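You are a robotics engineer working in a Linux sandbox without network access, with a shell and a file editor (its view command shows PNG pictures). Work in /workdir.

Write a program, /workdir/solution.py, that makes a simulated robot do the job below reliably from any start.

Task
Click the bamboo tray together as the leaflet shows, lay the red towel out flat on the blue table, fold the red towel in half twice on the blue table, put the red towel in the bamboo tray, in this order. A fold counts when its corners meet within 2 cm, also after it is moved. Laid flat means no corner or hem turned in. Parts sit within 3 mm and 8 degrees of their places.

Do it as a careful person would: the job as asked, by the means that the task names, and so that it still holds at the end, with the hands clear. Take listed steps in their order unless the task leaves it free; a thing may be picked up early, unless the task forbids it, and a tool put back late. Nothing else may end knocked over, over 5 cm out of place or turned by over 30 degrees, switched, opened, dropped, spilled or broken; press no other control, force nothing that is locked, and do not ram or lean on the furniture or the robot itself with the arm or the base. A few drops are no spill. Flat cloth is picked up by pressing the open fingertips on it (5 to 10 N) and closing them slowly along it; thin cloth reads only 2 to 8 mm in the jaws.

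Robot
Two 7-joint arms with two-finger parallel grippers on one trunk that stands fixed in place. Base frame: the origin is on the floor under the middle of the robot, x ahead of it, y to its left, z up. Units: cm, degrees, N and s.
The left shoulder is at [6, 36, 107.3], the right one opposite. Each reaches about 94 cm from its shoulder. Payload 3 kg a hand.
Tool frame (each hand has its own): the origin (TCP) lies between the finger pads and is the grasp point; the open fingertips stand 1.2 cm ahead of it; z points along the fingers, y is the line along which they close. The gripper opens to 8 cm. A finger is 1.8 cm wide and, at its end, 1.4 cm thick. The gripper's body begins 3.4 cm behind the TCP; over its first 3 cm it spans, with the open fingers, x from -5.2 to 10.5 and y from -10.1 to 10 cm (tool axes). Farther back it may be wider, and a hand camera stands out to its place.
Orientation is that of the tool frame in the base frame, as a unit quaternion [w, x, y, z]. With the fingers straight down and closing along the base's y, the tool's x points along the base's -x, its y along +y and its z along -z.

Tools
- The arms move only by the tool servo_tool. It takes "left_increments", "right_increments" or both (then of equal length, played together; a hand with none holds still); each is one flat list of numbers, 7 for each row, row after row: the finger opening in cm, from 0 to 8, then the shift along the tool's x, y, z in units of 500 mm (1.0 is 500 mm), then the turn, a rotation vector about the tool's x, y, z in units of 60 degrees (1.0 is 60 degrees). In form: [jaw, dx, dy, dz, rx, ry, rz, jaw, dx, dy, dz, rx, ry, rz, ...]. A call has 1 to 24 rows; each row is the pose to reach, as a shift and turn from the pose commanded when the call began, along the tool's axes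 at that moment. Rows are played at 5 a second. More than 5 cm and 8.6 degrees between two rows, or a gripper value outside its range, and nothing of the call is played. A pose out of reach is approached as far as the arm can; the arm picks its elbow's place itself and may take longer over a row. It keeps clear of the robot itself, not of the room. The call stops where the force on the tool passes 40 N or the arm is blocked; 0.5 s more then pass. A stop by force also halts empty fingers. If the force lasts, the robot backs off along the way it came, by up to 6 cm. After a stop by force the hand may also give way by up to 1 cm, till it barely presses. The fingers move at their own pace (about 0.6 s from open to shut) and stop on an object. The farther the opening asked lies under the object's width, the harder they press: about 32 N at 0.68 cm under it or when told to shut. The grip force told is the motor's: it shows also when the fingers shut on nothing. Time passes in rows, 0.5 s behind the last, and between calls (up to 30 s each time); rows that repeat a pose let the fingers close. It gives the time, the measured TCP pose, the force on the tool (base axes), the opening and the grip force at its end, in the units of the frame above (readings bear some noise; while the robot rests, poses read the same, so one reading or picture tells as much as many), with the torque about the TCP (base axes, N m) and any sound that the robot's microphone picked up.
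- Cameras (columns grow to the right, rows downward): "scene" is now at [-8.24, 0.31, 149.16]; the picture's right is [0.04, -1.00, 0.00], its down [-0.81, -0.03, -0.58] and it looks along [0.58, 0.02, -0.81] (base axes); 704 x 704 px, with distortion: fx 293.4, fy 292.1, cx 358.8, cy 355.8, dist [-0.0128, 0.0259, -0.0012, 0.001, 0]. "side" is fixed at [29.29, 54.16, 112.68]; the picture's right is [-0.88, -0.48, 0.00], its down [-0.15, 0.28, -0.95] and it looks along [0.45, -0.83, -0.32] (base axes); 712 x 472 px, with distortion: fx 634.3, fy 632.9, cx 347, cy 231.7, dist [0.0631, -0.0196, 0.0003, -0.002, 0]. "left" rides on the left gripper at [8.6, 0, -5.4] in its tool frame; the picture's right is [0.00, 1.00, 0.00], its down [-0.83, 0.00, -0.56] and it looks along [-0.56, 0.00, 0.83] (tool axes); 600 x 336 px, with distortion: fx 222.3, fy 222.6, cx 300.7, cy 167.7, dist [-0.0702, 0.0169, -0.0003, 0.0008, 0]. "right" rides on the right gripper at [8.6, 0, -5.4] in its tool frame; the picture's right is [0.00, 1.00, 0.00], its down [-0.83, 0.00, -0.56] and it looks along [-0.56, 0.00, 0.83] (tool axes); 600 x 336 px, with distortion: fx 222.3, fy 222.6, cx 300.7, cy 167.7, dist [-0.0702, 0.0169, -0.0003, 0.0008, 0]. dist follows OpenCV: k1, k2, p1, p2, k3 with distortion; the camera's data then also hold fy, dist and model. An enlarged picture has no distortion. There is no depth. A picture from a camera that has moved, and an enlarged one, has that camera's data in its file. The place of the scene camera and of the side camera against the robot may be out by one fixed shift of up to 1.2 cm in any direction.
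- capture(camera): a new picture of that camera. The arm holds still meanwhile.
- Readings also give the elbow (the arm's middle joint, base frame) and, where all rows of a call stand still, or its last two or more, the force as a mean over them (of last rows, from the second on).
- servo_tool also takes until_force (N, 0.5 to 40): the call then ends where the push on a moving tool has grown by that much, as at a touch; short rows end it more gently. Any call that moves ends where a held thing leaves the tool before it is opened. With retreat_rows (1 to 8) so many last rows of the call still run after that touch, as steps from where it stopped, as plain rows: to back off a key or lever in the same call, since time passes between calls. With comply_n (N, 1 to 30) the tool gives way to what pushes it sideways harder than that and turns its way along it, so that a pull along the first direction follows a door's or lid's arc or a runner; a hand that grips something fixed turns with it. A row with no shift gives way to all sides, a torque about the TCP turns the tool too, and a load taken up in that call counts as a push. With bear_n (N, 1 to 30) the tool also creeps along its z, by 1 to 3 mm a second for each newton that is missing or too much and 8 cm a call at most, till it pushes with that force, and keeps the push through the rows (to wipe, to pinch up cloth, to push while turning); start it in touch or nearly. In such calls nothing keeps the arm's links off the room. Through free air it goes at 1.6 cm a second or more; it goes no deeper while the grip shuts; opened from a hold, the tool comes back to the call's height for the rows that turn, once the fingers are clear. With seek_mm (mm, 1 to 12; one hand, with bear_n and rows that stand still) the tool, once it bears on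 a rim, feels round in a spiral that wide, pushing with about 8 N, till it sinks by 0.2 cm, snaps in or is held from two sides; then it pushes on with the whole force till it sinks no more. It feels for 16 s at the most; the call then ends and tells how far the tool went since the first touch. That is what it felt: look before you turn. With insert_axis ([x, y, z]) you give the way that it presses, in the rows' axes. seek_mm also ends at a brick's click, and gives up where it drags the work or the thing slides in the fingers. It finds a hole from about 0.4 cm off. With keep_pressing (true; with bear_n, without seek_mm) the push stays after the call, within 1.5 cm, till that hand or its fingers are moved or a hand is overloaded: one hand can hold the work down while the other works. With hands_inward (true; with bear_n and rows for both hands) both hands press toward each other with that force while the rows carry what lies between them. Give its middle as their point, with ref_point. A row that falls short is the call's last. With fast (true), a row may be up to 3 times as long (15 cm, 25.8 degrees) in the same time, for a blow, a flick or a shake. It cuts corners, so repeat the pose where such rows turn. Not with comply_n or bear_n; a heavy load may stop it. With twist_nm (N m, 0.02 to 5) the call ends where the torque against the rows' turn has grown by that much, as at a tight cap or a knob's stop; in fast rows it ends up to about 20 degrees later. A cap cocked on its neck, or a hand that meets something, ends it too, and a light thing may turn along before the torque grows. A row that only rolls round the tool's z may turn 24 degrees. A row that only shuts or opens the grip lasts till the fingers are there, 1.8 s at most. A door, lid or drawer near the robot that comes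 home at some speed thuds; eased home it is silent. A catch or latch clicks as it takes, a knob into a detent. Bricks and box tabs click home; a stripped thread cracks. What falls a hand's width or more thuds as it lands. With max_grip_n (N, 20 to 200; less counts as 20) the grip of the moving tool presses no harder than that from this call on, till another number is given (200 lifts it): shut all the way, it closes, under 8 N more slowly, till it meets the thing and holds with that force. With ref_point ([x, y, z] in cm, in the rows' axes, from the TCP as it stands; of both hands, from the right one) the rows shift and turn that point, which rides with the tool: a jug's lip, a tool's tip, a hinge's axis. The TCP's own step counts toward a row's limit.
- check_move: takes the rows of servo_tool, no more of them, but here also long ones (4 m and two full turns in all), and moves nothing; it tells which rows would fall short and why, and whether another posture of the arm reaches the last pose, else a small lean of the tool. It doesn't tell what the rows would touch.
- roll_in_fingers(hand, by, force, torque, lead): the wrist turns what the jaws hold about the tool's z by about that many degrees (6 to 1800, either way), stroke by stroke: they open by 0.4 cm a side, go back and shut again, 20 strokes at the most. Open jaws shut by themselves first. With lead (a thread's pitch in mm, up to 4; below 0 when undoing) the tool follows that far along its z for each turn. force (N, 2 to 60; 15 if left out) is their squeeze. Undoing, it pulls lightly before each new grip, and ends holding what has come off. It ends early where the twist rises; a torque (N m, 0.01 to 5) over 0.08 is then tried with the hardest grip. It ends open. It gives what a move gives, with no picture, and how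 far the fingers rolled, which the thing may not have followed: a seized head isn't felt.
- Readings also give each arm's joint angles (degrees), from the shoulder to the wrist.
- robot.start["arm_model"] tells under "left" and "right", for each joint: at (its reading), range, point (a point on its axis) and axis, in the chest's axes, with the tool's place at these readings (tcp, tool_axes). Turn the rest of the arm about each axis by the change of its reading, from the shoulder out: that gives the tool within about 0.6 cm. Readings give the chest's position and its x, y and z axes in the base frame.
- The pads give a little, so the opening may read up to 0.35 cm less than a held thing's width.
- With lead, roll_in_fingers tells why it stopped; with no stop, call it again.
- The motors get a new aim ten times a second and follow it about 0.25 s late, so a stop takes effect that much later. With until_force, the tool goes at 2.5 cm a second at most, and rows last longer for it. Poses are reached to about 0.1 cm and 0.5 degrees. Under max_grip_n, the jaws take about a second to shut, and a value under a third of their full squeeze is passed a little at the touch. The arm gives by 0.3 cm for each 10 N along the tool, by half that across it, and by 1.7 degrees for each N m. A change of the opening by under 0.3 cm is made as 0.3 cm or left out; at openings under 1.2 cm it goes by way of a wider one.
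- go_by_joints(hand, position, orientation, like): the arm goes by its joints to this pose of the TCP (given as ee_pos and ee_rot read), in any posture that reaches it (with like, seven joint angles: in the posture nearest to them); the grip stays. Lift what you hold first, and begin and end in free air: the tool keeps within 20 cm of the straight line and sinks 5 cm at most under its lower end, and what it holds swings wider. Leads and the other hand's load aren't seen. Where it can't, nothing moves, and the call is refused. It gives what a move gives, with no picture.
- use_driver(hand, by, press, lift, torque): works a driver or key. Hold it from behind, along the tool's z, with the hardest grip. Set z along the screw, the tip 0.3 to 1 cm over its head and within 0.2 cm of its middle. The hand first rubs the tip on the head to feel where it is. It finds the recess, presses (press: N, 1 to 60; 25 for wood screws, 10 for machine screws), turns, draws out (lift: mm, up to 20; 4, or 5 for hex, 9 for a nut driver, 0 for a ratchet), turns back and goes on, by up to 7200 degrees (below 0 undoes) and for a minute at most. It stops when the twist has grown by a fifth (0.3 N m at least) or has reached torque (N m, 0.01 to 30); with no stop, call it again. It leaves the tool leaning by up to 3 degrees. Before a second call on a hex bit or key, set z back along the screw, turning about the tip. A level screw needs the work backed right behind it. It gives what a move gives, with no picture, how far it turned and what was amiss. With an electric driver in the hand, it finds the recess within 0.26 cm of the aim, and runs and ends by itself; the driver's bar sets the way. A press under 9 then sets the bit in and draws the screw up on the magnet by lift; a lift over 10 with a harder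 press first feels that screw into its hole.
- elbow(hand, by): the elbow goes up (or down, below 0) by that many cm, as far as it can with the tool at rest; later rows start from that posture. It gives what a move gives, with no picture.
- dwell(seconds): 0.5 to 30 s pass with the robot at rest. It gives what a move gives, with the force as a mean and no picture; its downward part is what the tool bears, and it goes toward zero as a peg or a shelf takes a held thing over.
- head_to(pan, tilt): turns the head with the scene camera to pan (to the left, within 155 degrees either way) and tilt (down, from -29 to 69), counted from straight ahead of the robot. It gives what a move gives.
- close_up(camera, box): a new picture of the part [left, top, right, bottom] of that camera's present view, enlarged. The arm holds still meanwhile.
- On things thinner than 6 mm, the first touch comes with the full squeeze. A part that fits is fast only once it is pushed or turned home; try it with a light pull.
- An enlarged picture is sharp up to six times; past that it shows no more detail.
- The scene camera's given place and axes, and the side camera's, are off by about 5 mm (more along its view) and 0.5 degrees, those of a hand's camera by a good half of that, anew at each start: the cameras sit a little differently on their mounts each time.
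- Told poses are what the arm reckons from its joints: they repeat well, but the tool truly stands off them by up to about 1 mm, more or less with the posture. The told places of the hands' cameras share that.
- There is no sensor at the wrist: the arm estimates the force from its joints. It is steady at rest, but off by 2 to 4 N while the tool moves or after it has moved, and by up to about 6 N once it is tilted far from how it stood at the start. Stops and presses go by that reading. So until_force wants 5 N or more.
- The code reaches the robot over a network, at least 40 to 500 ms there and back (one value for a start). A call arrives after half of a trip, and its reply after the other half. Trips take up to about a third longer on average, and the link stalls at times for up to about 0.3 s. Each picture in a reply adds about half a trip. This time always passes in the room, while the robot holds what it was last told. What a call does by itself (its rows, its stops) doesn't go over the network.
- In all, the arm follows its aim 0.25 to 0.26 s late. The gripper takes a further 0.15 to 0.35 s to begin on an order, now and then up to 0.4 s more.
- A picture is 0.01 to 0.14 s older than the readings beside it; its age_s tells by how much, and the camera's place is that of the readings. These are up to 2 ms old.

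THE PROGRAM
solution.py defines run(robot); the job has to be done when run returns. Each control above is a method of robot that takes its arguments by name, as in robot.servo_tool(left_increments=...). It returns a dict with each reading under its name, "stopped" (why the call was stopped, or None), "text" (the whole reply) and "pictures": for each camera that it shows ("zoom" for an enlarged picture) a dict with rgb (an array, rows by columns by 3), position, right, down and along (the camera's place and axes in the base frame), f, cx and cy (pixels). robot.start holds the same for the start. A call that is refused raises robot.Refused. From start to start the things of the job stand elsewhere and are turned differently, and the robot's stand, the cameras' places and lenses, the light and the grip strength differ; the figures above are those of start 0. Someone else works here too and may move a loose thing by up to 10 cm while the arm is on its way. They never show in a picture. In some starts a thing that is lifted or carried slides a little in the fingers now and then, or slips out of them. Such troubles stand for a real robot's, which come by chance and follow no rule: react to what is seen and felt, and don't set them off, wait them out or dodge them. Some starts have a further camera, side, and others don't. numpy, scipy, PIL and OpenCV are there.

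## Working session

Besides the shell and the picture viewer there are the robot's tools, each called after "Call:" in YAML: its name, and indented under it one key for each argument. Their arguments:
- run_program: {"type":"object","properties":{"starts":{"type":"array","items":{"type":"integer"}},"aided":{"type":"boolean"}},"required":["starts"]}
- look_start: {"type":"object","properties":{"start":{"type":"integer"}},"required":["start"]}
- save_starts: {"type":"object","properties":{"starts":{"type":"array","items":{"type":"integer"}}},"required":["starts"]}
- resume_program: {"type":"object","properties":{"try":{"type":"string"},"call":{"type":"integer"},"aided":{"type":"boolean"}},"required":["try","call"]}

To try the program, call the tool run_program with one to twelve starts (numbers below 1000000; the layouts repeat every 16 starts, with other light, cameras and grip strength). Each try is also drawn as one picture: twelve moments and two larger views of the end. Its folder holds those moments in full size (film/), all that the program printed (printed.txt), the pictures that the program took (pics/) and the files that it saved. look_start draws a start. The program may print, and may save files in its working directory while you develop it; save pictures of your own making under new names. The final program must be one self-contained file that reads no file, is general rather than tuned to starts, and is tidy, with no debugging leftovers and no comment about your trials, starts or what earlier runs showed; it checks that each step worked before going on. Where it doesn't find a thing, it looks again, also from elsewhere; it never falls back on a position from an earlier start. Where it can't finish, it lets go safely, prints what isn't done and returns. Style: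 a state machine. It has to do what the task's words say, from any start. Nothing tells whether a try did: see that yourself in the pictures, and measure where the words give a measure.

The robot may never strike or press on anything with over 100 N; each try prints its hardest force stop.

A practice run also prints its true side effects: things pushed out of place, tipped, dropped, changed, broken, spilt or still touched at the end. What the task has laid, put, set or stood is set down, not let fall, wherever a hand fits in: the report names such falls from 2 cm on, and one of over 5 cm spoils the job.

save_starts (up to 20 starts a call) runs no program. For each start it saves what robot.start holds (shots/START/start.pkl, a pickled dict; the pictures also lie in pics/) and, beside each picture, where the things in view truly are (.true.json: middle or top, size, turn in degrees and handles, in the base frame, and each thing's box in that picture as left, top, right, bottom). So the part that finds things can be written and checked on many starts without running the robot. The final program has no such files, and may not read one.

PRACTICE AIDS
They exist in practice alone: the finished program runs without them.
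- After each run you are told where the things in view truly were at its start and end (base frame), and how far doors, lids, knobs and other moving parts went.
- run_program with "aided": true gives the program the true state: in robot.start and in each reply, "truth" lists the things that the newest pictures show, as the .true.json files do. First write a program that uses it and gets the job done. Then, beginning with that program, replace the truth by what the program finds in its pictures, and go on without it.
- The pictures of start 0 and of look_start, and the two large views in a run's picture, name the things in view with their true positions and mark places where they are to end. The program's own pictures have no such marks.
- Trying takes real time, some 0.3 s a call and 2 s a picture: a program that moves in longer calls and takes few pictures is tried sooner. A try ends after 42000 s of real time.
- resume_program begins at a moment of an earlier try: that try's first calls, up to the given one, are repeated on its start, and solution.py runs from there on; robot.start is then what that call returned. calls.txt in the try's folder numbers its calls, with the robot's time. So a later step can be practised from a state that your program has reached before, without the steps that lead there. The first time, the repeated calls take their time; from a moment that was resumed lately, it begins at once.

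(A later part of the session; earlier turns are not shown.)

Call:
run_program:
  starts: [400,401,403,404,405,407,408,411,412,413,414,415]
  aided: true

```text
start 400: the program ran to its end; ended at 488 s after 261 calls; force stops 0; side effects: none; picture: runs/046_start400/film.png
truly, at the start (base frame, cm): bamboo tray middle [73.0, -53.0, 75.7], turned -104.0 degrees; back board middle [76.8, -27.6, 76.6], turned -92.0 degrees; name block middle [67.9, -29.5, 76.1], turned -69.0 degrees; black side rail middle [76.1, -12.9, 74.8], turned -117.0 degrees; black side rail middle [51.1, -20.6, 74.8], turned -170.0 degrees; red towel middle [68.8, 11.5, 74.1], its own corners [[49.5, -12.9, 74.1], [84.3, -14.3, 76.0], [87.9, 34.9, 74.1], [52.5, 37.0, 74.1]], 100% lying open; blue table top [81.5, -15.0, 74.0], turned -90.0 degrees; bamboo tray top [73.0, -53.0, 74.6], turned -104.0 degrees
truly, at the end (base frame, cm): bamboo tray middle [59.9, -21.8, 75.7], turned -180.0 degrees; back board middle [59.9, -37.2, 77.2], turned -179.0 degrees; name block middle [59.8, -6.4, 76.7], turned 0.0 degrees; black side rail middle [71.6, -21.7, 78.2], turned 0.0 degrees; black side rail middle [48.2, -21.9, 78.2], turned -180.0 degrees; red towel middle [58.6, -21.8, 75.1], its own corners [[49.6, -10.5, 75.0], [49.5, -10.4, 74.9], [49.6, -10.3, 74.7], [50.6, -10.3, 75.2]], 27% lying open; blue table top [81.5, -15.0, 74.0], turned -90.0 degrees; bamboo tray top [59.9, -21.8, 74.6], turned -180.0 degrees

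start 401: the program ran to its end; ended at 405 s after 221 calls; force stops 0; side effects: none; picture: runs/046_start401/film.png
truly, at the start (base frame, cm): bamboo tray middle [58.2, -40.4, 75.7], turned 73.0 degrees; back board middle [66.3, -9.3, 76.7], turned -92.0 degrees; name block middle [56.6, -13.0, 76.1], turned -89.0 degrees; black side rail middle [74.2, -6.9, 74.8], turned 10.0 degrees; black side rail middle [40.4, -14.1, 75.7], turned -119.0 degrees; red towel middle [53.7, 18.5, 74.1], its own corners [[31.8, -3.6, 74.1], [66.9, -8.9, 74.1], [75.2, 39.6, 74.1], [40.2, 45.7, 74.1]], 100% lying open; blue table top [66.5, -5.0, 74.0], turned -90.0 degrees; bamboo tray top [58.2, -40.4, 74.6], turned 73.0 degrees
truly, at the end (base frame, cm): bamboo tray middle [50.1, -32.8, 75.7], turned -1.0 degrees; back board middle [50.3, -17.4, 77.2], turned 179.0 degrees; name block middle [49.9, -48.2, 76.7], turned 180.0 degrees; black side rail middle [38.4, -32.7, 78.2], turned 179.0 degrees; black side rail middle [61.8, -32.9, 78.2], turned 179.0 degrees; red towel middle [48.7, -32.7, 75.1], its own corners [[40.0, -21.1, 75.0], [39.8, -21.2, 74.8], [40.1, -21.1, 74.7], [40.6, -20.9, 75.1]], 26% lying open; blue table top [66.5, -5.0, 74.0], turned -90.0 degrees; bamboo tray top [50.1, -32.8, 74.6], turned -1.0 degrees

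start 403: the program ran to its end; ended at 710 s after 385 calls; force stops 14, the hardest at 335 N; side effects: none; picture: runs/046_start403/film.png
truly, at the start (base frame, cm): bamboo tray middle [64.5, -40.5, 75.7], turned 79.0 degrees; back board middle [78.5, -9.9, 76.6], turned -61.0 degrees; name block middle [50.6, -4.5, 76.2], turned -173.0 degrees; black side rail middle [58.4, -17.8, 74.8], turned -100.0 degrees; red towel middle [64.2, 21.8, 74.2], its own corners [[52.9, -6.9, 74.1], [86.9, 1.2, 74.4], [75.5, 49.8, 74.1], [41.0, 41.4, 74.1]], 100% lying open; blue table top [76.5, -5.0, 74.0], turned -90.0 degrees; bamboo tray top [64.5, -40.5, 74.6], turned 79.0 degrees
truly, at the end (base frame, cm): bamboo tray middle [43.7, -68.4, 75.7], turned 73.0 degrees; back board middle [28.9, -64.1, 77.2], turned 73.0 degrees; name block middle [58.5, -72.8, 76.7], turned -106.0 degrees; black side rail middle [47.0, -57.2, 78.2], turned 74.0 degrees; black side rail middle [40.4, -79.6, 78.2], turned 74.0 degrees; red towel middle [64.3, 33.4, 74.1], its own corners [[53.2, 4.7, 74.1], [87.3, 12.7, 74.1], [75.5, 60.1, 74.1], [41.1, 53.1, 74.1]], 100% lying open; blue table top [76.5, -5.0, 74.0], turned -90.0 degrees; bamboo tray top [43.7, -68.4, 74.6], turned 73.0 degrees
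opped in row 8 (right hand): the force on the tool passed its limit at 165 N (the readings are from after the stop); the commanded pose is now the measured one
clear_table: a hand was stopped on its way: stopped in row 8 (right hand): the force on the tool passed its limit at 170 N (the readings are from after the stop); the commanded pose is now the measured one
clear_table: a hand was stopped on its way: stopped in row 8 (right hand): the force on the tool passed its limit at 178 N (the readings are from after the stop); the commanded pose is now the measured one
clear_table: a hand was stopped on its way: stopped in row 8 (right hand): the force on the tool passed its limit at 148 N (the readings are from after the stop); the commanded pose is now the measured one
clear_table: a hand was stopped on its way: stopped in row 8 (right hand): the force on the tool passed its limit at 135 N (the readings are from after the stop); the commanded pose is now the measured one
clear_table: a hand was stopped on its way: stopped in row 8 (right hand): the force on the tool passed its limit at 183 N (the readings are from after the stop); the commanded pose is now the measured one
clear_table: a hand was stopped on its way: stopped in row 8 (right hand): the force on the tool passed its limit at 137 N (the readings are from after the stop); the commanded pose is now the measured one
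clear_table: a hand was stopped on its way: stopped in row 8 (right hand): the force on the tool passed its limit at 183 N (the readings are from after the stop); the commanded pose is now the measured one
clear_table: a hand was stopped on its way: stopped in row 8 (right hand): the force on the tool passed its limit at 187 N (the readings are from after the stop); the commanded pose is now the measured one
clear_table: a hand was stopped on its way: stopped in row 8 (right hand): the force on the tool passed its limit at 169 N (the readings are from after the stop); the commanded pose is now the measured one
clear_table: a hand was stopped on its way: stopped in row 8 (right hand): the force on the tool passed its limit at 204 N (the readings are from after the stop); the commanded pose is now the measured one
clear_table: a hand was stopped on its way: stopped in row 8 (right hand): the force on the tool passed its limit at 335 N (the readings are from after the stop); the commanded pose is now the measured one
Not done: lay the towel flat, fold it, fold it again, put it in the tray.

start 404: the program ran to its end; ended at 536 s after 277 calls; force stops 0; side effects: none; picture: runs/046_start404/film.png
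truly, at the start (base frame, cm): bamboo tray middle [60.2, -40.1, 75.7], turned 30.0 degrees; back board middle [67.3, -5.2, 76.6], turned -83.0 degrees; name block middle [72.2, -3.0, 76.1], turned -103.0 degrees; black side rail middle [46.3, -0.1, 74.8], turned -93.0 degrees; black side rail middle [57.2, -9.5, 74.8], turned 180.0 degrees; red towel middle [59.0, 20.1, 75.9], its own corners [[49.6, 30.2, 76.2], [51.1, 10.4, 74.1], [70.0, 12.7, 74.5], [70.1, 26.8, 74.1]], 23% lying open; blue table top [71.5, 0.0, 74.0], turned -90.0 degrees; bamboo tray top [60.2, -40.1, 74.6], turned 30.0 degrees; leaflet middle [92.3, 0.7, 87.3], turned -95.0 degrees
truly, at the end (base frame, cm): bamboo tray middle [50.1, -27.9, 75.7], turned 0.0 degrees; back board middle [50.2, -12.5, 77.2], turned 180.0 degrees; name block middle [50.1, -43.3, 76.7], turned -180.0 degrees; black side rail middle [38.4, -27.9, 78.2], turned 180.0 degrees; black side rail middle [61.8, -27.9, 78.2], turned 0.0 degrees; red towel middle [48.8, -28.1, 75.0], its own corners [[40.0, -16.0, 74.7], [40.8, -16.3, 76.1], [40.4, -16.8, 75.1], [40.1, -16.7, 74.9]], 27% lying open; blue table top [71.5, 0.0, 74.0], turned -90.0 degrees; bamboo tray top [50.1, -27.9, 74.6], turned 0.0 degrees

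start 405: the program ran to its end; ended at 493 s after 259 calls; force stops 0; side effects: none; picture: runs/046_start405/film.png
truly, at the start (base frame, cm): bamboo tray middle [57.3, -37.8, 75.7], turned 75.0 degrees; back board middle [73.8, -6.5, 76.6], turned -96.0 degrees; name block middle [67.5, -9.2, 76.1], turned -56.0 degrees; black side rail middle [49.1, -0.9, 74.8], turned -136.0 degrees; black side rail middle [54.3, -14.7, 74.8], turned 115.0 degrees; red towel middle [57.6, 24.1, 74.1], its own corners [[47.7, -5.0, 75.8], [81.3, 4.8, 75.2], [67.5, 52.6, 74.1], [33.5, 42.5, 73.8]], 100% lying open; blue table top [71.5, 0.0, 74.0], turned -90.0 degrees; bamboo tray top [57.3, -37.8, 74.6], turned 75.0 degrees
truly, at the end (base frame, cm): bamboo tray middle [50.0, -29.0, 75.7], turned 0.0 degrees; back board middle [50.0, -13.6, 77.2], turned 180.0 degrees; name block middle [50.0, -44.4, 76.7], turned -179.0 degrees; black side rail middle [61.7, -29.0, 78.2], turned 0.0 degrees; black side rail middle [38.3, -29.0, 78.2], turned 180.0 degrees; red towel middle [48.5, -28.9, 75.1], its own corners [[39.5, -17.5, 74.9], [39.9, -17.2, 74.9], [39.9, -17.4, 74.7], [40.4, -17.3, 75.2]], 26% lying open; blue table top [71.5, 0.0, 74.0], turned -90.0 degrees; bamboo tray top [50.0, -29.0, 74.6], turned 0.0 degrees

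start 407: the program ran to its end; ended at 615 s after 277 calls; force stops 0; side effects: none; picture: runs/046_start407/film.png
truly, at the start (base frame, cm): bamboo tray middle [56.5, -39.9, 75.7], turned 6.0 degrees; back board middle [71.9, -5.4, 76.6], turned -70.0 degrees; name block middle [62.8, -3.0, 76.1], turned 10.0 degrees; black side rail middle [57.9, -12.3, 74.8], turned -43.0 degrees; black side rail middle [48.9, 0.1, 74.8], turned -88.0 degrees; red towel middle [59.0, 15.1, 75.9], its own corners [[49.6, 25.2, 76.2], [51.1, 5.4, 74.1], [70.0, 7.7, 74.5], [70.1, 21.8, 74.1]], 23% lying open; blue table top [71.5, -5.0, 74.0], turned -90.0 degrees; bamboo tray top [56.5, -39.9, 74.6], turned 6.0 degrees
truly, at the end (base frame, cm): bamboo tray middle [50.1, -29.1, 75.7], turned -1.0 degrees; back board middle [50.2, -13.7, 77.2], turned 179.0 degrees; name block middle [49.9, -44.5, 76.7], turned 0.0 degrees; black side rail middle [61.8, -29.3, 78.2], turned 179.0 degrees; black side rail middle [38.4, -29.0, 78.2], turned 179.0 degrees; red towel middle [49.0, -28.9, 75.1], its own corners [[40.4, -16.9, 74.7], [41.9, -16.8, 75.3], [40.6, -17.4, 75.0], [40.9, -17.1, 74.9]], 26% lying open; blue table top [71.5, -5.0, 74.0], turned -90.0 degrees; bamboo tray top [50.1, -29.1, 74.6], turned -1.0 degrees

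start 408: the program ran to its end; ended at 471 s after 255 calls; force stops 0; side effects: none; picture: runs/046_start408/film.png
truly, at the start (base frame, cm): bamboo tray middle [63.9, -47.9, 75.7], turned -11.0 degrees; back board middle [70.4, -18.9, 76.6], turned -84.0 degrees; name block middle [79.3, -24.4, 76.1], turned 34.0 degrees; black side rail middle [43.3, -19.7, 74.8], turned 38.0 degrees; black side rail middle [61.4, -16.2, 74.8], turned 142.0 degrees; red towel middle [60.0, 10.6, 74.1], its own corners [[48.7, -18.4, 74.1], [82.8, -10.1, 74.1], [71.3, 38.5, 74.1], [36.8, 30.2, 74.1]], 100% lying open; blue table top [71.5, -15.0, 74.0], turned -90.0 degrees; bamboo tray top [63.9, -47.9, 74.6], turned -11.0 degrees; leaflet middle [95.4, -20.0, 87.3], turned -90.0 degrees
truly, at the end (base frame, cm): bamboo tray middle [50.1, -28.5, 75.7], turned -1.0 degrees; back board middle [50.4, -13.2, 77.2], turned 0.0 degrees; name block middle [49.9, -43.9, 76.7], turned 0.0 degrees; black side rail middle [38.4, -28.4, 78.2], turned -1.0 degrees; black side rail middle [61.8, -28.7, 78.2], turned -1.0 degrees; red towel middle [48.5, -28.4, 75.1], its own corners [[39.5, -17.1, 75.0], [39.5, -16.9, 74.8], [39.4, -17.2, 74.7], [40.8, -16.8, 75.2]], 26% lying open; blue table top [71.5, -15.0, 74.0], turned -90.0 degrees; bamboo tray top [50.1, -28.5, 74.6], turned -1.0 degrees

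start 411: the program ran to its end; ended at 616 s after 285 calls; force stops 0; side effects: none; picture: runs/046_start411/film.png
truly, at the start (base frame, cm): bamboo tray middle [62.7, -31.3, 75.7], turned 179.0 degrees; back board middle [76.5, 0.2, 76.6], turned -80.0 degrees; name block middle [84.3, -12.3, 76.1], turned 156.0 degrees; black side rail middle [63.3, -7.7, 74.8], turned -103.0 degrees; black side rail middle [58.7, 2.6, 74.8], turned -69.0 degrees; red towel middle [64.0, 20.1, 75.9], its own corners [[54.6, 30.2, 76.2], [56.1, 10.4, 74.1], [75.0, 12.7, 74.5], [75.1, 26.8, 74.1]], 23% lying open; blue table top [76.5, 0.0, 74.0], turned -90.0 degrees; bamboo tray top [62.7, -31.3, 74.6], turned 179.0 degrees
truly, at the end (base frame, cm): bamboo tray middle [54.8, -24.0, 75.7], turned -179.0 degrees; back board middle [54.8, -39.4, 77.2], turned -179.0 degrees; name block middle [54.6, -8.6, 76.7], turned 180.0 degrees; black side rail middle [43.1, -24.1, 78.2], turned -179.0 degrees; black side rail middle [66.5, -23.9, 78.2], turned -179.0 degrees; red towel middle [53.5, -24.2, 75.0], its own corners [[44.5, -12.5, 74.7], [45.7, -12.1, 75.2], [44.9, -12.8, 75.3], [44.7, -13.2, 74.9]], 26% lying open; blue table top [76.5, 0.0, 74.0], turned -90.0 degrees; bamboo tray top [54.8, -24.0, 74.6], turned -179.0 degrees

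start 412: the program ran to its end; ended at 507 s after 250 calls; force stops 0; side effects: none; picture: runs/046_start412/film.png
truly, at the start (base frame, cm): bamboo tray middle [65.8, -38.8, 75.7], turned 168.0 degrees; back board middle [78.6, -11.7, 76.6], turned -56.0 degrees; name block middle [48.2, 6.2, 76.1], turned -33.0 degrees; black side rail middle [64.0, 1.1, 74.8], turned 69.0 degrees; black side rail middle [62.1, -9.8, 74.8], turned -104.0 degrees; red towel middle [65.4, 23.8, 74.2], its own corners [[56.3, -5.3, 74.1], [89.8, 4.9, 74.1], [74.6, 52.5, 74.1], [40.9, 41.7, 74.1]], 100% lying open; blue table top [76.5, 0.0, 74.0], turned -90.0 degrees; bamboo tray top [65.8, -38.8, 74.6], turned 168.0 degrees
truly, at the end (base frame, cm): bamboo tray middle [54.8, -25.9, 75.7], turned -179.0 degrees; back board middle [55.0, -41.3, 77.2], turned 1.0 degrees; name block middle [54.6, -10.5, 76.7], turned 0.0 degrees; black side rail middle [66.5, -25.8, 78.2], turned 1.0 degrees; black side rail middle [43.1, -26.1, 78.2], turned -179.0 degrees; red towel middle [53.3, -25.7, 75.1], its own corners [[43.8, -14.7, 75.0], [44.1, -14.6, 74.9], [43.9, -14.6, 74.7], [45.2, -14.3, 75.2]], 27% lying open; blue table top [76.5, 0.0, 74.0], turned -90.0 degrees; bamboo tray top [54.8, -25.9, 74.6], turned -179.0 degrees

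start 413: the program ran to its end; ended at 606 s after 306 calls; force stops 0; side effects: none; picture: runs/046_start413/film.png
truly, at the start (base frame, cm): bamboo tray middle [68.2, -33.5, 75.7], turned -17.0 degrees; back board middle [77.5, -0.7, 76.6], turned -86.0 degrees; name block middle [74.1, 3.6, 76.1], turned 92.0 degrees; black side rail middle [56.3, 10.5, 74.8], turned -84.0 degrees; black side rail middle [56.9, -6.4, 74.8], turned -111.0 degrees; red towel middle [64.0, 25.0, 75.9], its own corners [[54.7, 35.1, 76.2], [56.1, 15.4, 74.1], [75.0, 17.7, 74.5], [75.1, 31.8, 74.1]], 23% lying open; blue table top [76.5, 5.0, 74.0], turned -90.0 degrees; bamboo tray top [68.2, -33.5, 74.6], turned -17.0 degrees
truly, at the end (base frame, cm): bamboo tray middle [54.7, -24.0, 75.7], turned -1.0 degrees; back board middle [55.0, -8.6, 77.2], turned -1.0 degrees; name block middle [54.4, -39.4, 76.7], turned 0.0 degrees; black side rail middle [43.0, -23.8, 78.2], turned 179.0 degrees; black side rail middle [66.4, -24.2, 78.2], turned 179.0 degrees; red towel middle [53.7, -24.0, 75.1], its own corners [[45.2, -12.0, 74.7], [46.1, -11.7, 75.3], [45.4, -12.4, 75.4], [45.2, -12.8, 74.9]], 26% lying open; blue table top [76.5, 5.0, 74.0], turned -90.0 degrees; bamboo tray top [54.7, -24.0, 74.6], turned -1.0 degrees
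pick: what the hand held has slipped out of it

start 414: the program ran to its end; ended at 499 s after 268 calls; force stops 0; side effects: none; picture: runs/046_start414/film.png
truly, at the start (base frame, cm): bamboo tray middle [75.2, -42.1, 75.7], turned 173.0 degrees; back board middle [83.8, -10.7, 76.6], turned -94.0 degrees; name block middle [72.6, -15.4, 76.1], turned 92.0 degrees; black side rail middle [58.5, -4.8, 74.8], turned 95.0 degrees; black side rail middle [61.2, -18.8, 74.8], turned -97.0 degrees; red towel middle [66.2, 19.3, 74.1], its own corners [[42.5, 3.4, 69.2], [71.1, -10.8, 74.1], [92.2, 34.5, 74.1], [59.8, 49.0, 74.1]], 100% lying open; blue table top [81.5, -5.0, 74.0], turned -90.0 degrees; bamboo tray top [75.2, -42.1, 74.6], turned 173.0 degrees; leaflet middle [99.9, -0.9, 87.3], turned -91.0 degrees
truly, at the end (base frame, cm): bamboo tray middle [59.8, -21.1, 75.7], turned -180.0 degrees; back board middle [59.9, -36.5, 77.2], turned -179.0 degrees; name block middle [59.7, -5.7, 76.7], turned 0.0 degrees; black side rail middle [71.5, -21.0, 78.2], turned 0.0 degrees; black side rail middle [48.1, -21.2, 78.2], turned -180.0 degrees; red towel middle [58.4, -21.2, 75.1], its own corners [[49.4, -10.0, 75.0], [49.4, -9.8, 74.9], [49.4, -9.8, 74.7], [50.3, -9.7, 75.2]], 26% lying open; blue table top [81.5, -5.0, 74.0], turned -90.0 degrees; bamboo tray top [59.8, -21.1, 74.6], turned -180.0 degrees

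start 415: the program ran to its end; ended at 712 s after 292 calls; force stops 0; side effects: none; picture: runs/046_start415/film.png
truly, at the start (base frame, cm): bamboo tray middle [67.3, -50.4, 75.7], turned -105.0 degrees; back board middle [76.5, -15.4, 76.6], turned -115.0 degrees; name block middle [62.4, -28.2, 76.1], turned 123.0 degrees; black side rail middle [52.8, -10.1, 74.8], turned 79.0 degrees; black side rail middle [48.9, -25.7, 74.8], turned 131.0 degrees; red towel middle [64.0, 5.1, 75.9], its own corners [[54.6, 15.2, 76.2], [56.1, -4.6, 74.1], [75.0, -2.3, 74.5], [75.1, 11.8, 74.1]], 23% lying open; blue table top [76.5, -15.0, 74.0], turned -90.0 degrees; bamboo tray top [67.3, -50.4, 74.6], turned -105.0 degrees
truly, at the end (base frame, cm): bamboo tray middle [55.0, -25.1, 75.7], turned -179.0 degrees; back board middle [55.2, -40.5, 77.2], turned -179.0 degrees; name block middle [54.7, -9.7, 76.7], turned -179.0 degrees; black side rail middle [43.3, -25.3, 78.2], turned -179.0 degrees; black side rail middle [66.7, -24.8, 78.2], turned 1.0 degrees; red towel middle [53.8, -25.2, 75.0], its own corners [[44.9, -13.5, 74.7], [45.0, -13.5, 75.0], [45.0, -14.1, 74.9], [44.9, -14.3, 74.8]], 26% lying open; blue table top [76.5, -15.0, 74.0], turned -90.0 degrees; bamboo tray top [55.0, -25.1, 74.6], turned -179.0 degrees
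```

```bash
cd /workdir; grep -n "== clear_table" runs/046_start403/log.txt | head -3; n=$(grep -n "== clear_table" runs/046_start403/log.txt | head -1 | cut -d: -f1); sed -n "$((n-6)),$((n+60))p" runs/046_start403/log.txt | cut -c1-260; head -c 1500 runs/046_start403/printed.txt
```

```text
226: 599.8 == clear_table 4 0
232: 610.6 == clear_table 4 0
238: 618.9 == clear_table 4 0
 589.7   low 0.79 [-0.06  0.01  0.01] err [-0.01  0.1  -0.07] yaw 0.4 tilt 0/0.0
 589.7 == insert 3 0
 594.0   eased [-0.09  0.   -0.6   0.02 -0.22 -0.04] [-0.3 -0.6 -0.8]
 595.9      ! {'bear_n': 12} ['heard: snap'] [] 
 595.9   pressed 12 [-0.04 -0.    0.35  0.02 -0.22  0.07] [-4.2  2.5 11.8]
 599.8   seated 72 err [-0.06  0.07  0.05] yaw -0.6 tilt 0/0.0 err [-0.01  0.1  -0.07] yaw 0.4 tilt 0/0.0
 599.8 == clear_table 4 0
 602.7   tray in view 73 1.23 [ 0.23  0.1  -0.25] err [ 0.21  0.2  -0.07] yaw 0.1 tilt 0/0.0
 602.7   tray [ 43.69 -68.5   74.  ] 163.38 goal [ 54.98 -47.45  74.  ] False
 606.8      ! {'fast': True} ['stopped in row 8 (right hand): the force on the tool passed its limit at 165 N (the readings are from after th'] [('right', array([5.36, 0.99]))] [('right', [39.94, -74.95, 95.93], [52, -18, -100, 132, -25, 47, -15])]
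 606.8 TROUBLE a hand was stopped on its way: stopped in row 8 (right hand): the force on the tool passed its limit at 165 N (the readings are from after the stop); the commanded pose is now the measured one
 606.8 == recover 4 0
 610.6 == clear_table 4 0
 610.6   tray in view 74 1.23 [ 0.23  0.1  -0.24] err [ 0.22  0.2  -0.07] yaw 0.1 tilt 0/0.0
 610.6   tray [ 43.69 -68.5   74.  ] 163.38 goal [ 54.98 -47.45  74.  ] False
 615.1      ! {'fast': True} ['stopped in row 8 (right hand): the force on the tool passed its limit at 170 N (the readings are from after th'] [('right', array([5.55, 1.39]))] [('right', [39.69, -74.82, 96.04], [52, -17, -100, 132, -23, 48, -17])]
 615.1 TROUBLE a hand was stopped on its way: stopped in row 8 (right hand): the force on the tool passed its limit at 170 N (the readings are from after the stop); the commanded pose is now the measured one
 615.1 == recover 4 0
 618.9 == clear_table 4 0
 618.9   tray in view 75 1.24 [ 0.22  0.1  -0.25] err [ 0.2   0.2  -0.07] yaw 0.1 tilt 0/0.0
 618.9   tray [ 43.69 -68.5   74.  ] 163.38 goal [ 54.98 -47.45  74.  ] False
 623.4      ! {'fast': True} ['stopped in row 8 (right hand): the force on the tool passed its limit at 178 N (the readings are from after th'] [('right', array([5.57, 1.43]))] [('right', [39.69, -74.82, 96.08], [53, -16, -101, 132, -21, 48, -18])]
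 623.4 TROUBLE a hand was stopped on its way: stopped in row 8 (right hand): the force on the tool passed its limit at 178 N (the readings are from after the stop); the commanded pose is now the measured one
 623.4 == recover 4 0
 627.7 == clear_table 4 0
 627.7   tray in view 76 1.24 [ 0.24  0.1  -0.24] err [ 0.22  0.2  -0.07] yaw 0.1 tilt 0/0.0
 627.7   tray [ 43.69 -68.5   74.  ] 163.38 goal [ 54.98 -47.45  74.  ] False
 632.6      ! {'fast': True} ['stopped in row 8 (right hand): the force on the tool passed its limit at 148 N (the readings are from after th'] [('right', array([5.28, 1.  ]))] [('right', [40.01, -74.99, 95.84], [56, -15, -104, 132, -21, 46, -18])]
 632.6 TROUBLE a hand was stopped on its way: stopped in row 8 (right hand): the force on the tool passed its limit at 148 N (the readings are from after the stop); the commanded pose is now the measured one
 632.6 == recover 4 0
 636.6 == clear_table 4 0
 636.6   tray in view 77 1.24 [ 0.22  0.08 -0.25] err [ 0.2   0.18 -0.07] yaw 0.1 tilt 0/0.0
 636.6   tray [ 43.69 -68.5   74.  ] 163.38 goal [ 54.98 -47.45  74.  ] False
 641.4      ! {'fast': True} ['stopped in row 8 (right hand): the force on the tool passed its limit at 135 N (the readings are from after th'] [('right', array([5.46, 1.56]))] [('right', [39.72, -74.94, 96.09], [56, -12, -104, 132, -17, 46, -22])]
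 641.4 TROUBLE a hand was stopped on its way: stopped in row 8 (right hand): the force on the tool passed its limit at 135 N (the readings are from after the stop); the commanded pose is now the measured one
 641.4 == recover 4 0
 645.2 == clear_table 4 0
 645.2   tray in view 78 1.24 [ 0.22  0.1  -0.24] err [ 0.21  0.2  -0.07] yaw 0.1 tilt 0/0.0
 645.2   tray [ 43.69 -68.5   74.  ] 163.38 goal [ 54.98 -47.45  74.  ] False
 650.0      ! {'fast': True} ['stopped in row 8 (right hand): the force on the tool passed its limit at 183 N (the readings are from after th'] [('right', array([5.41, 1.34]))] [('right', [39.67, -74.94, 95.96], [24, 12, -74, 132, 16, 46, -45])]
 650.0 TROUBLE a hand was stopped on its way: stopped in row 8 (right hand): the force on the tool passed its limit at 183 N (the readings are from after the stop); the commanded pose is now the measured one
 650.0 == recover 4 0
 654.2 == clear_table 4 0
 654.2   tray in view 79 1.25 [ 0.22  0.1  -0.25] err [ 0.2   0.2  -0.07] yaw 0.1 tilt 0/0.0
 654.2   tray [ 43.69 -68.5   74.  ] 163.38 goal [ 54.98 -47.45  74.  ] False
 659.2      ! {'fast': True} ['stopped in row 8 (right hand): the force on the tool passed its limit at 137 N (the readings are from after th'] [('right', array([5.41, 1.7 ]))] [('right', [39.75, -74.95, 96.0], [19, 9, -68, 132, 11, 45, -42])]
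 659.2 TROUBLE a hand was stopped on its way: stopped in row 8 (right hand): the force on the tool passed its limit at 137 N (the readings are from after the stop); the commanded pose is now the measured one
 659.2 == recover 4 0
 663.4 == clear_table 4 0
 663.4   tray in view 80 1.26 [ 0.22  0.1  -0.25] err [ 0.21  0.2  -0.07] yaw 0.1 tilt 0/0.0
 663.4   tray [ 43.69 -68.5   74.  ] 163.38 goal [ 54.98 -47.45  74.  ] False
 668.0      ! {'fast': True} ['stopped in row 8 (right hand): the force on the tool passed its limit at 183 N (the readings are from after th'] [('right', array([5.36, 1.27]))] [('right', [39.87, -74.96, 95.94], [19, 9, -68, 132, 12, 45, -42])]
 668.0 TROUBLE a hand was stopped on its way: stopped in row 8 (right hand): the force on the tool passed its limit at 183 N (the readings are from after the stop); the commanded pose is now the measured one
 668.0 == recover 4 0
 672.2 == clear_table 4 0
 672.2   tray in view 81 1.25 [ 0.24  0.1  -0.25] err [ 0.22  0.2  -0.07] yaw 0.1 tilt 0/0.0
 672.2   tray [ 43.69 -68.5   74.  ] 163.38 goal [ 54.98 -47.45  74.  ] False
 677.0      ! {'fast': True} ['stopped in row 8 (right hand): the force on the tool passed its limit at 187 N (the readings are from after th'] [('right', array([5.26, 1.49]))] [('right', [40.08, -74.95, 95.73], [19, 10, -68, 132, 13, 45, -43])]
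 677.0 TROUBLE a hand was stopped on its way: stopped in row 8 (right hand): the force on the tool passed its limit at 187 N (the readings are from after the stop); the commanded pose is now the measured one
 677.0 == recover 4 0
 680.8 == clear_table 4 0
 680.8   tray in view 82 1.25 [ 0.22  0.09 -0.25] err [ 0.2   0.19 -0.07] yaw 0.1 tilt 0/0.0
 680.8   tray [ 43.69 -68.5   74.  ] 163.38 goal [ 54.98 -47.45  74.  ] False
 685.4      ! {'fast': True} ['stopped in row 8 (right hand): the force on the tool passed its limit at 169 N (the readings are from after th'] [('right', array([5.37, 1.83]))] [('right', [39.59, -75.09, 96.13], [23, 9, -72, 133, 11, 44, -41])]
 685.4 TROUBLE a hand was stopped on its way: stopped in row 8 (right hand): the force on the tool passed its limit at 169 N (the readings are from after the stop); the commanded pose is now the measured one
 685.4 == recover 4 0
 689.4 == clear_table 4 0
pick: what the hand held has slipped out of it
align: what the hand held has slipped out of it
clear_table: a hand was stopped on its way: stopped in row 8 (right hand): the force on the tool passed its limit at 165 N (the readings are from after the stop); the commanded pose is now the measured one
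clear_table: a hand was stopped on its way: stopped in row 8 (right hand): the force on the tool passed its limit at 170 N (the readings are from after the stop); the commanded pose is now the measured one
clear_table: a hand was stopped on its way: stopped in row 8 (right hand): the force on the tool passed its limit at 178 N (the readings are from after the stop); the commanded pose is now the measured one
clear_table: a hand was stopped on its way: stopped in row 8 (right hand): the force on the tool passed its limit at 148 N (the readings are from after the stop); the commanded pose is now the measured one
clear_table: a hand was stopped on its way: stopped in row 8 (right hand): the force on the tool passed its limit at 135 N (the readings are from after the stop); the commanded pose is now the measured one
clear_table: a hand was stopped on its way: stopped in row 8 (right hand): the force on the tool passed its limit at 183 N (the readings are from after the stop); the commanded pose is now the measured one
clear_table: a hand was stopped on its way: stopped in row 8 (right hand): the force on the tool passed its limit at 137 N (the readings are from after the stop); the co
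```

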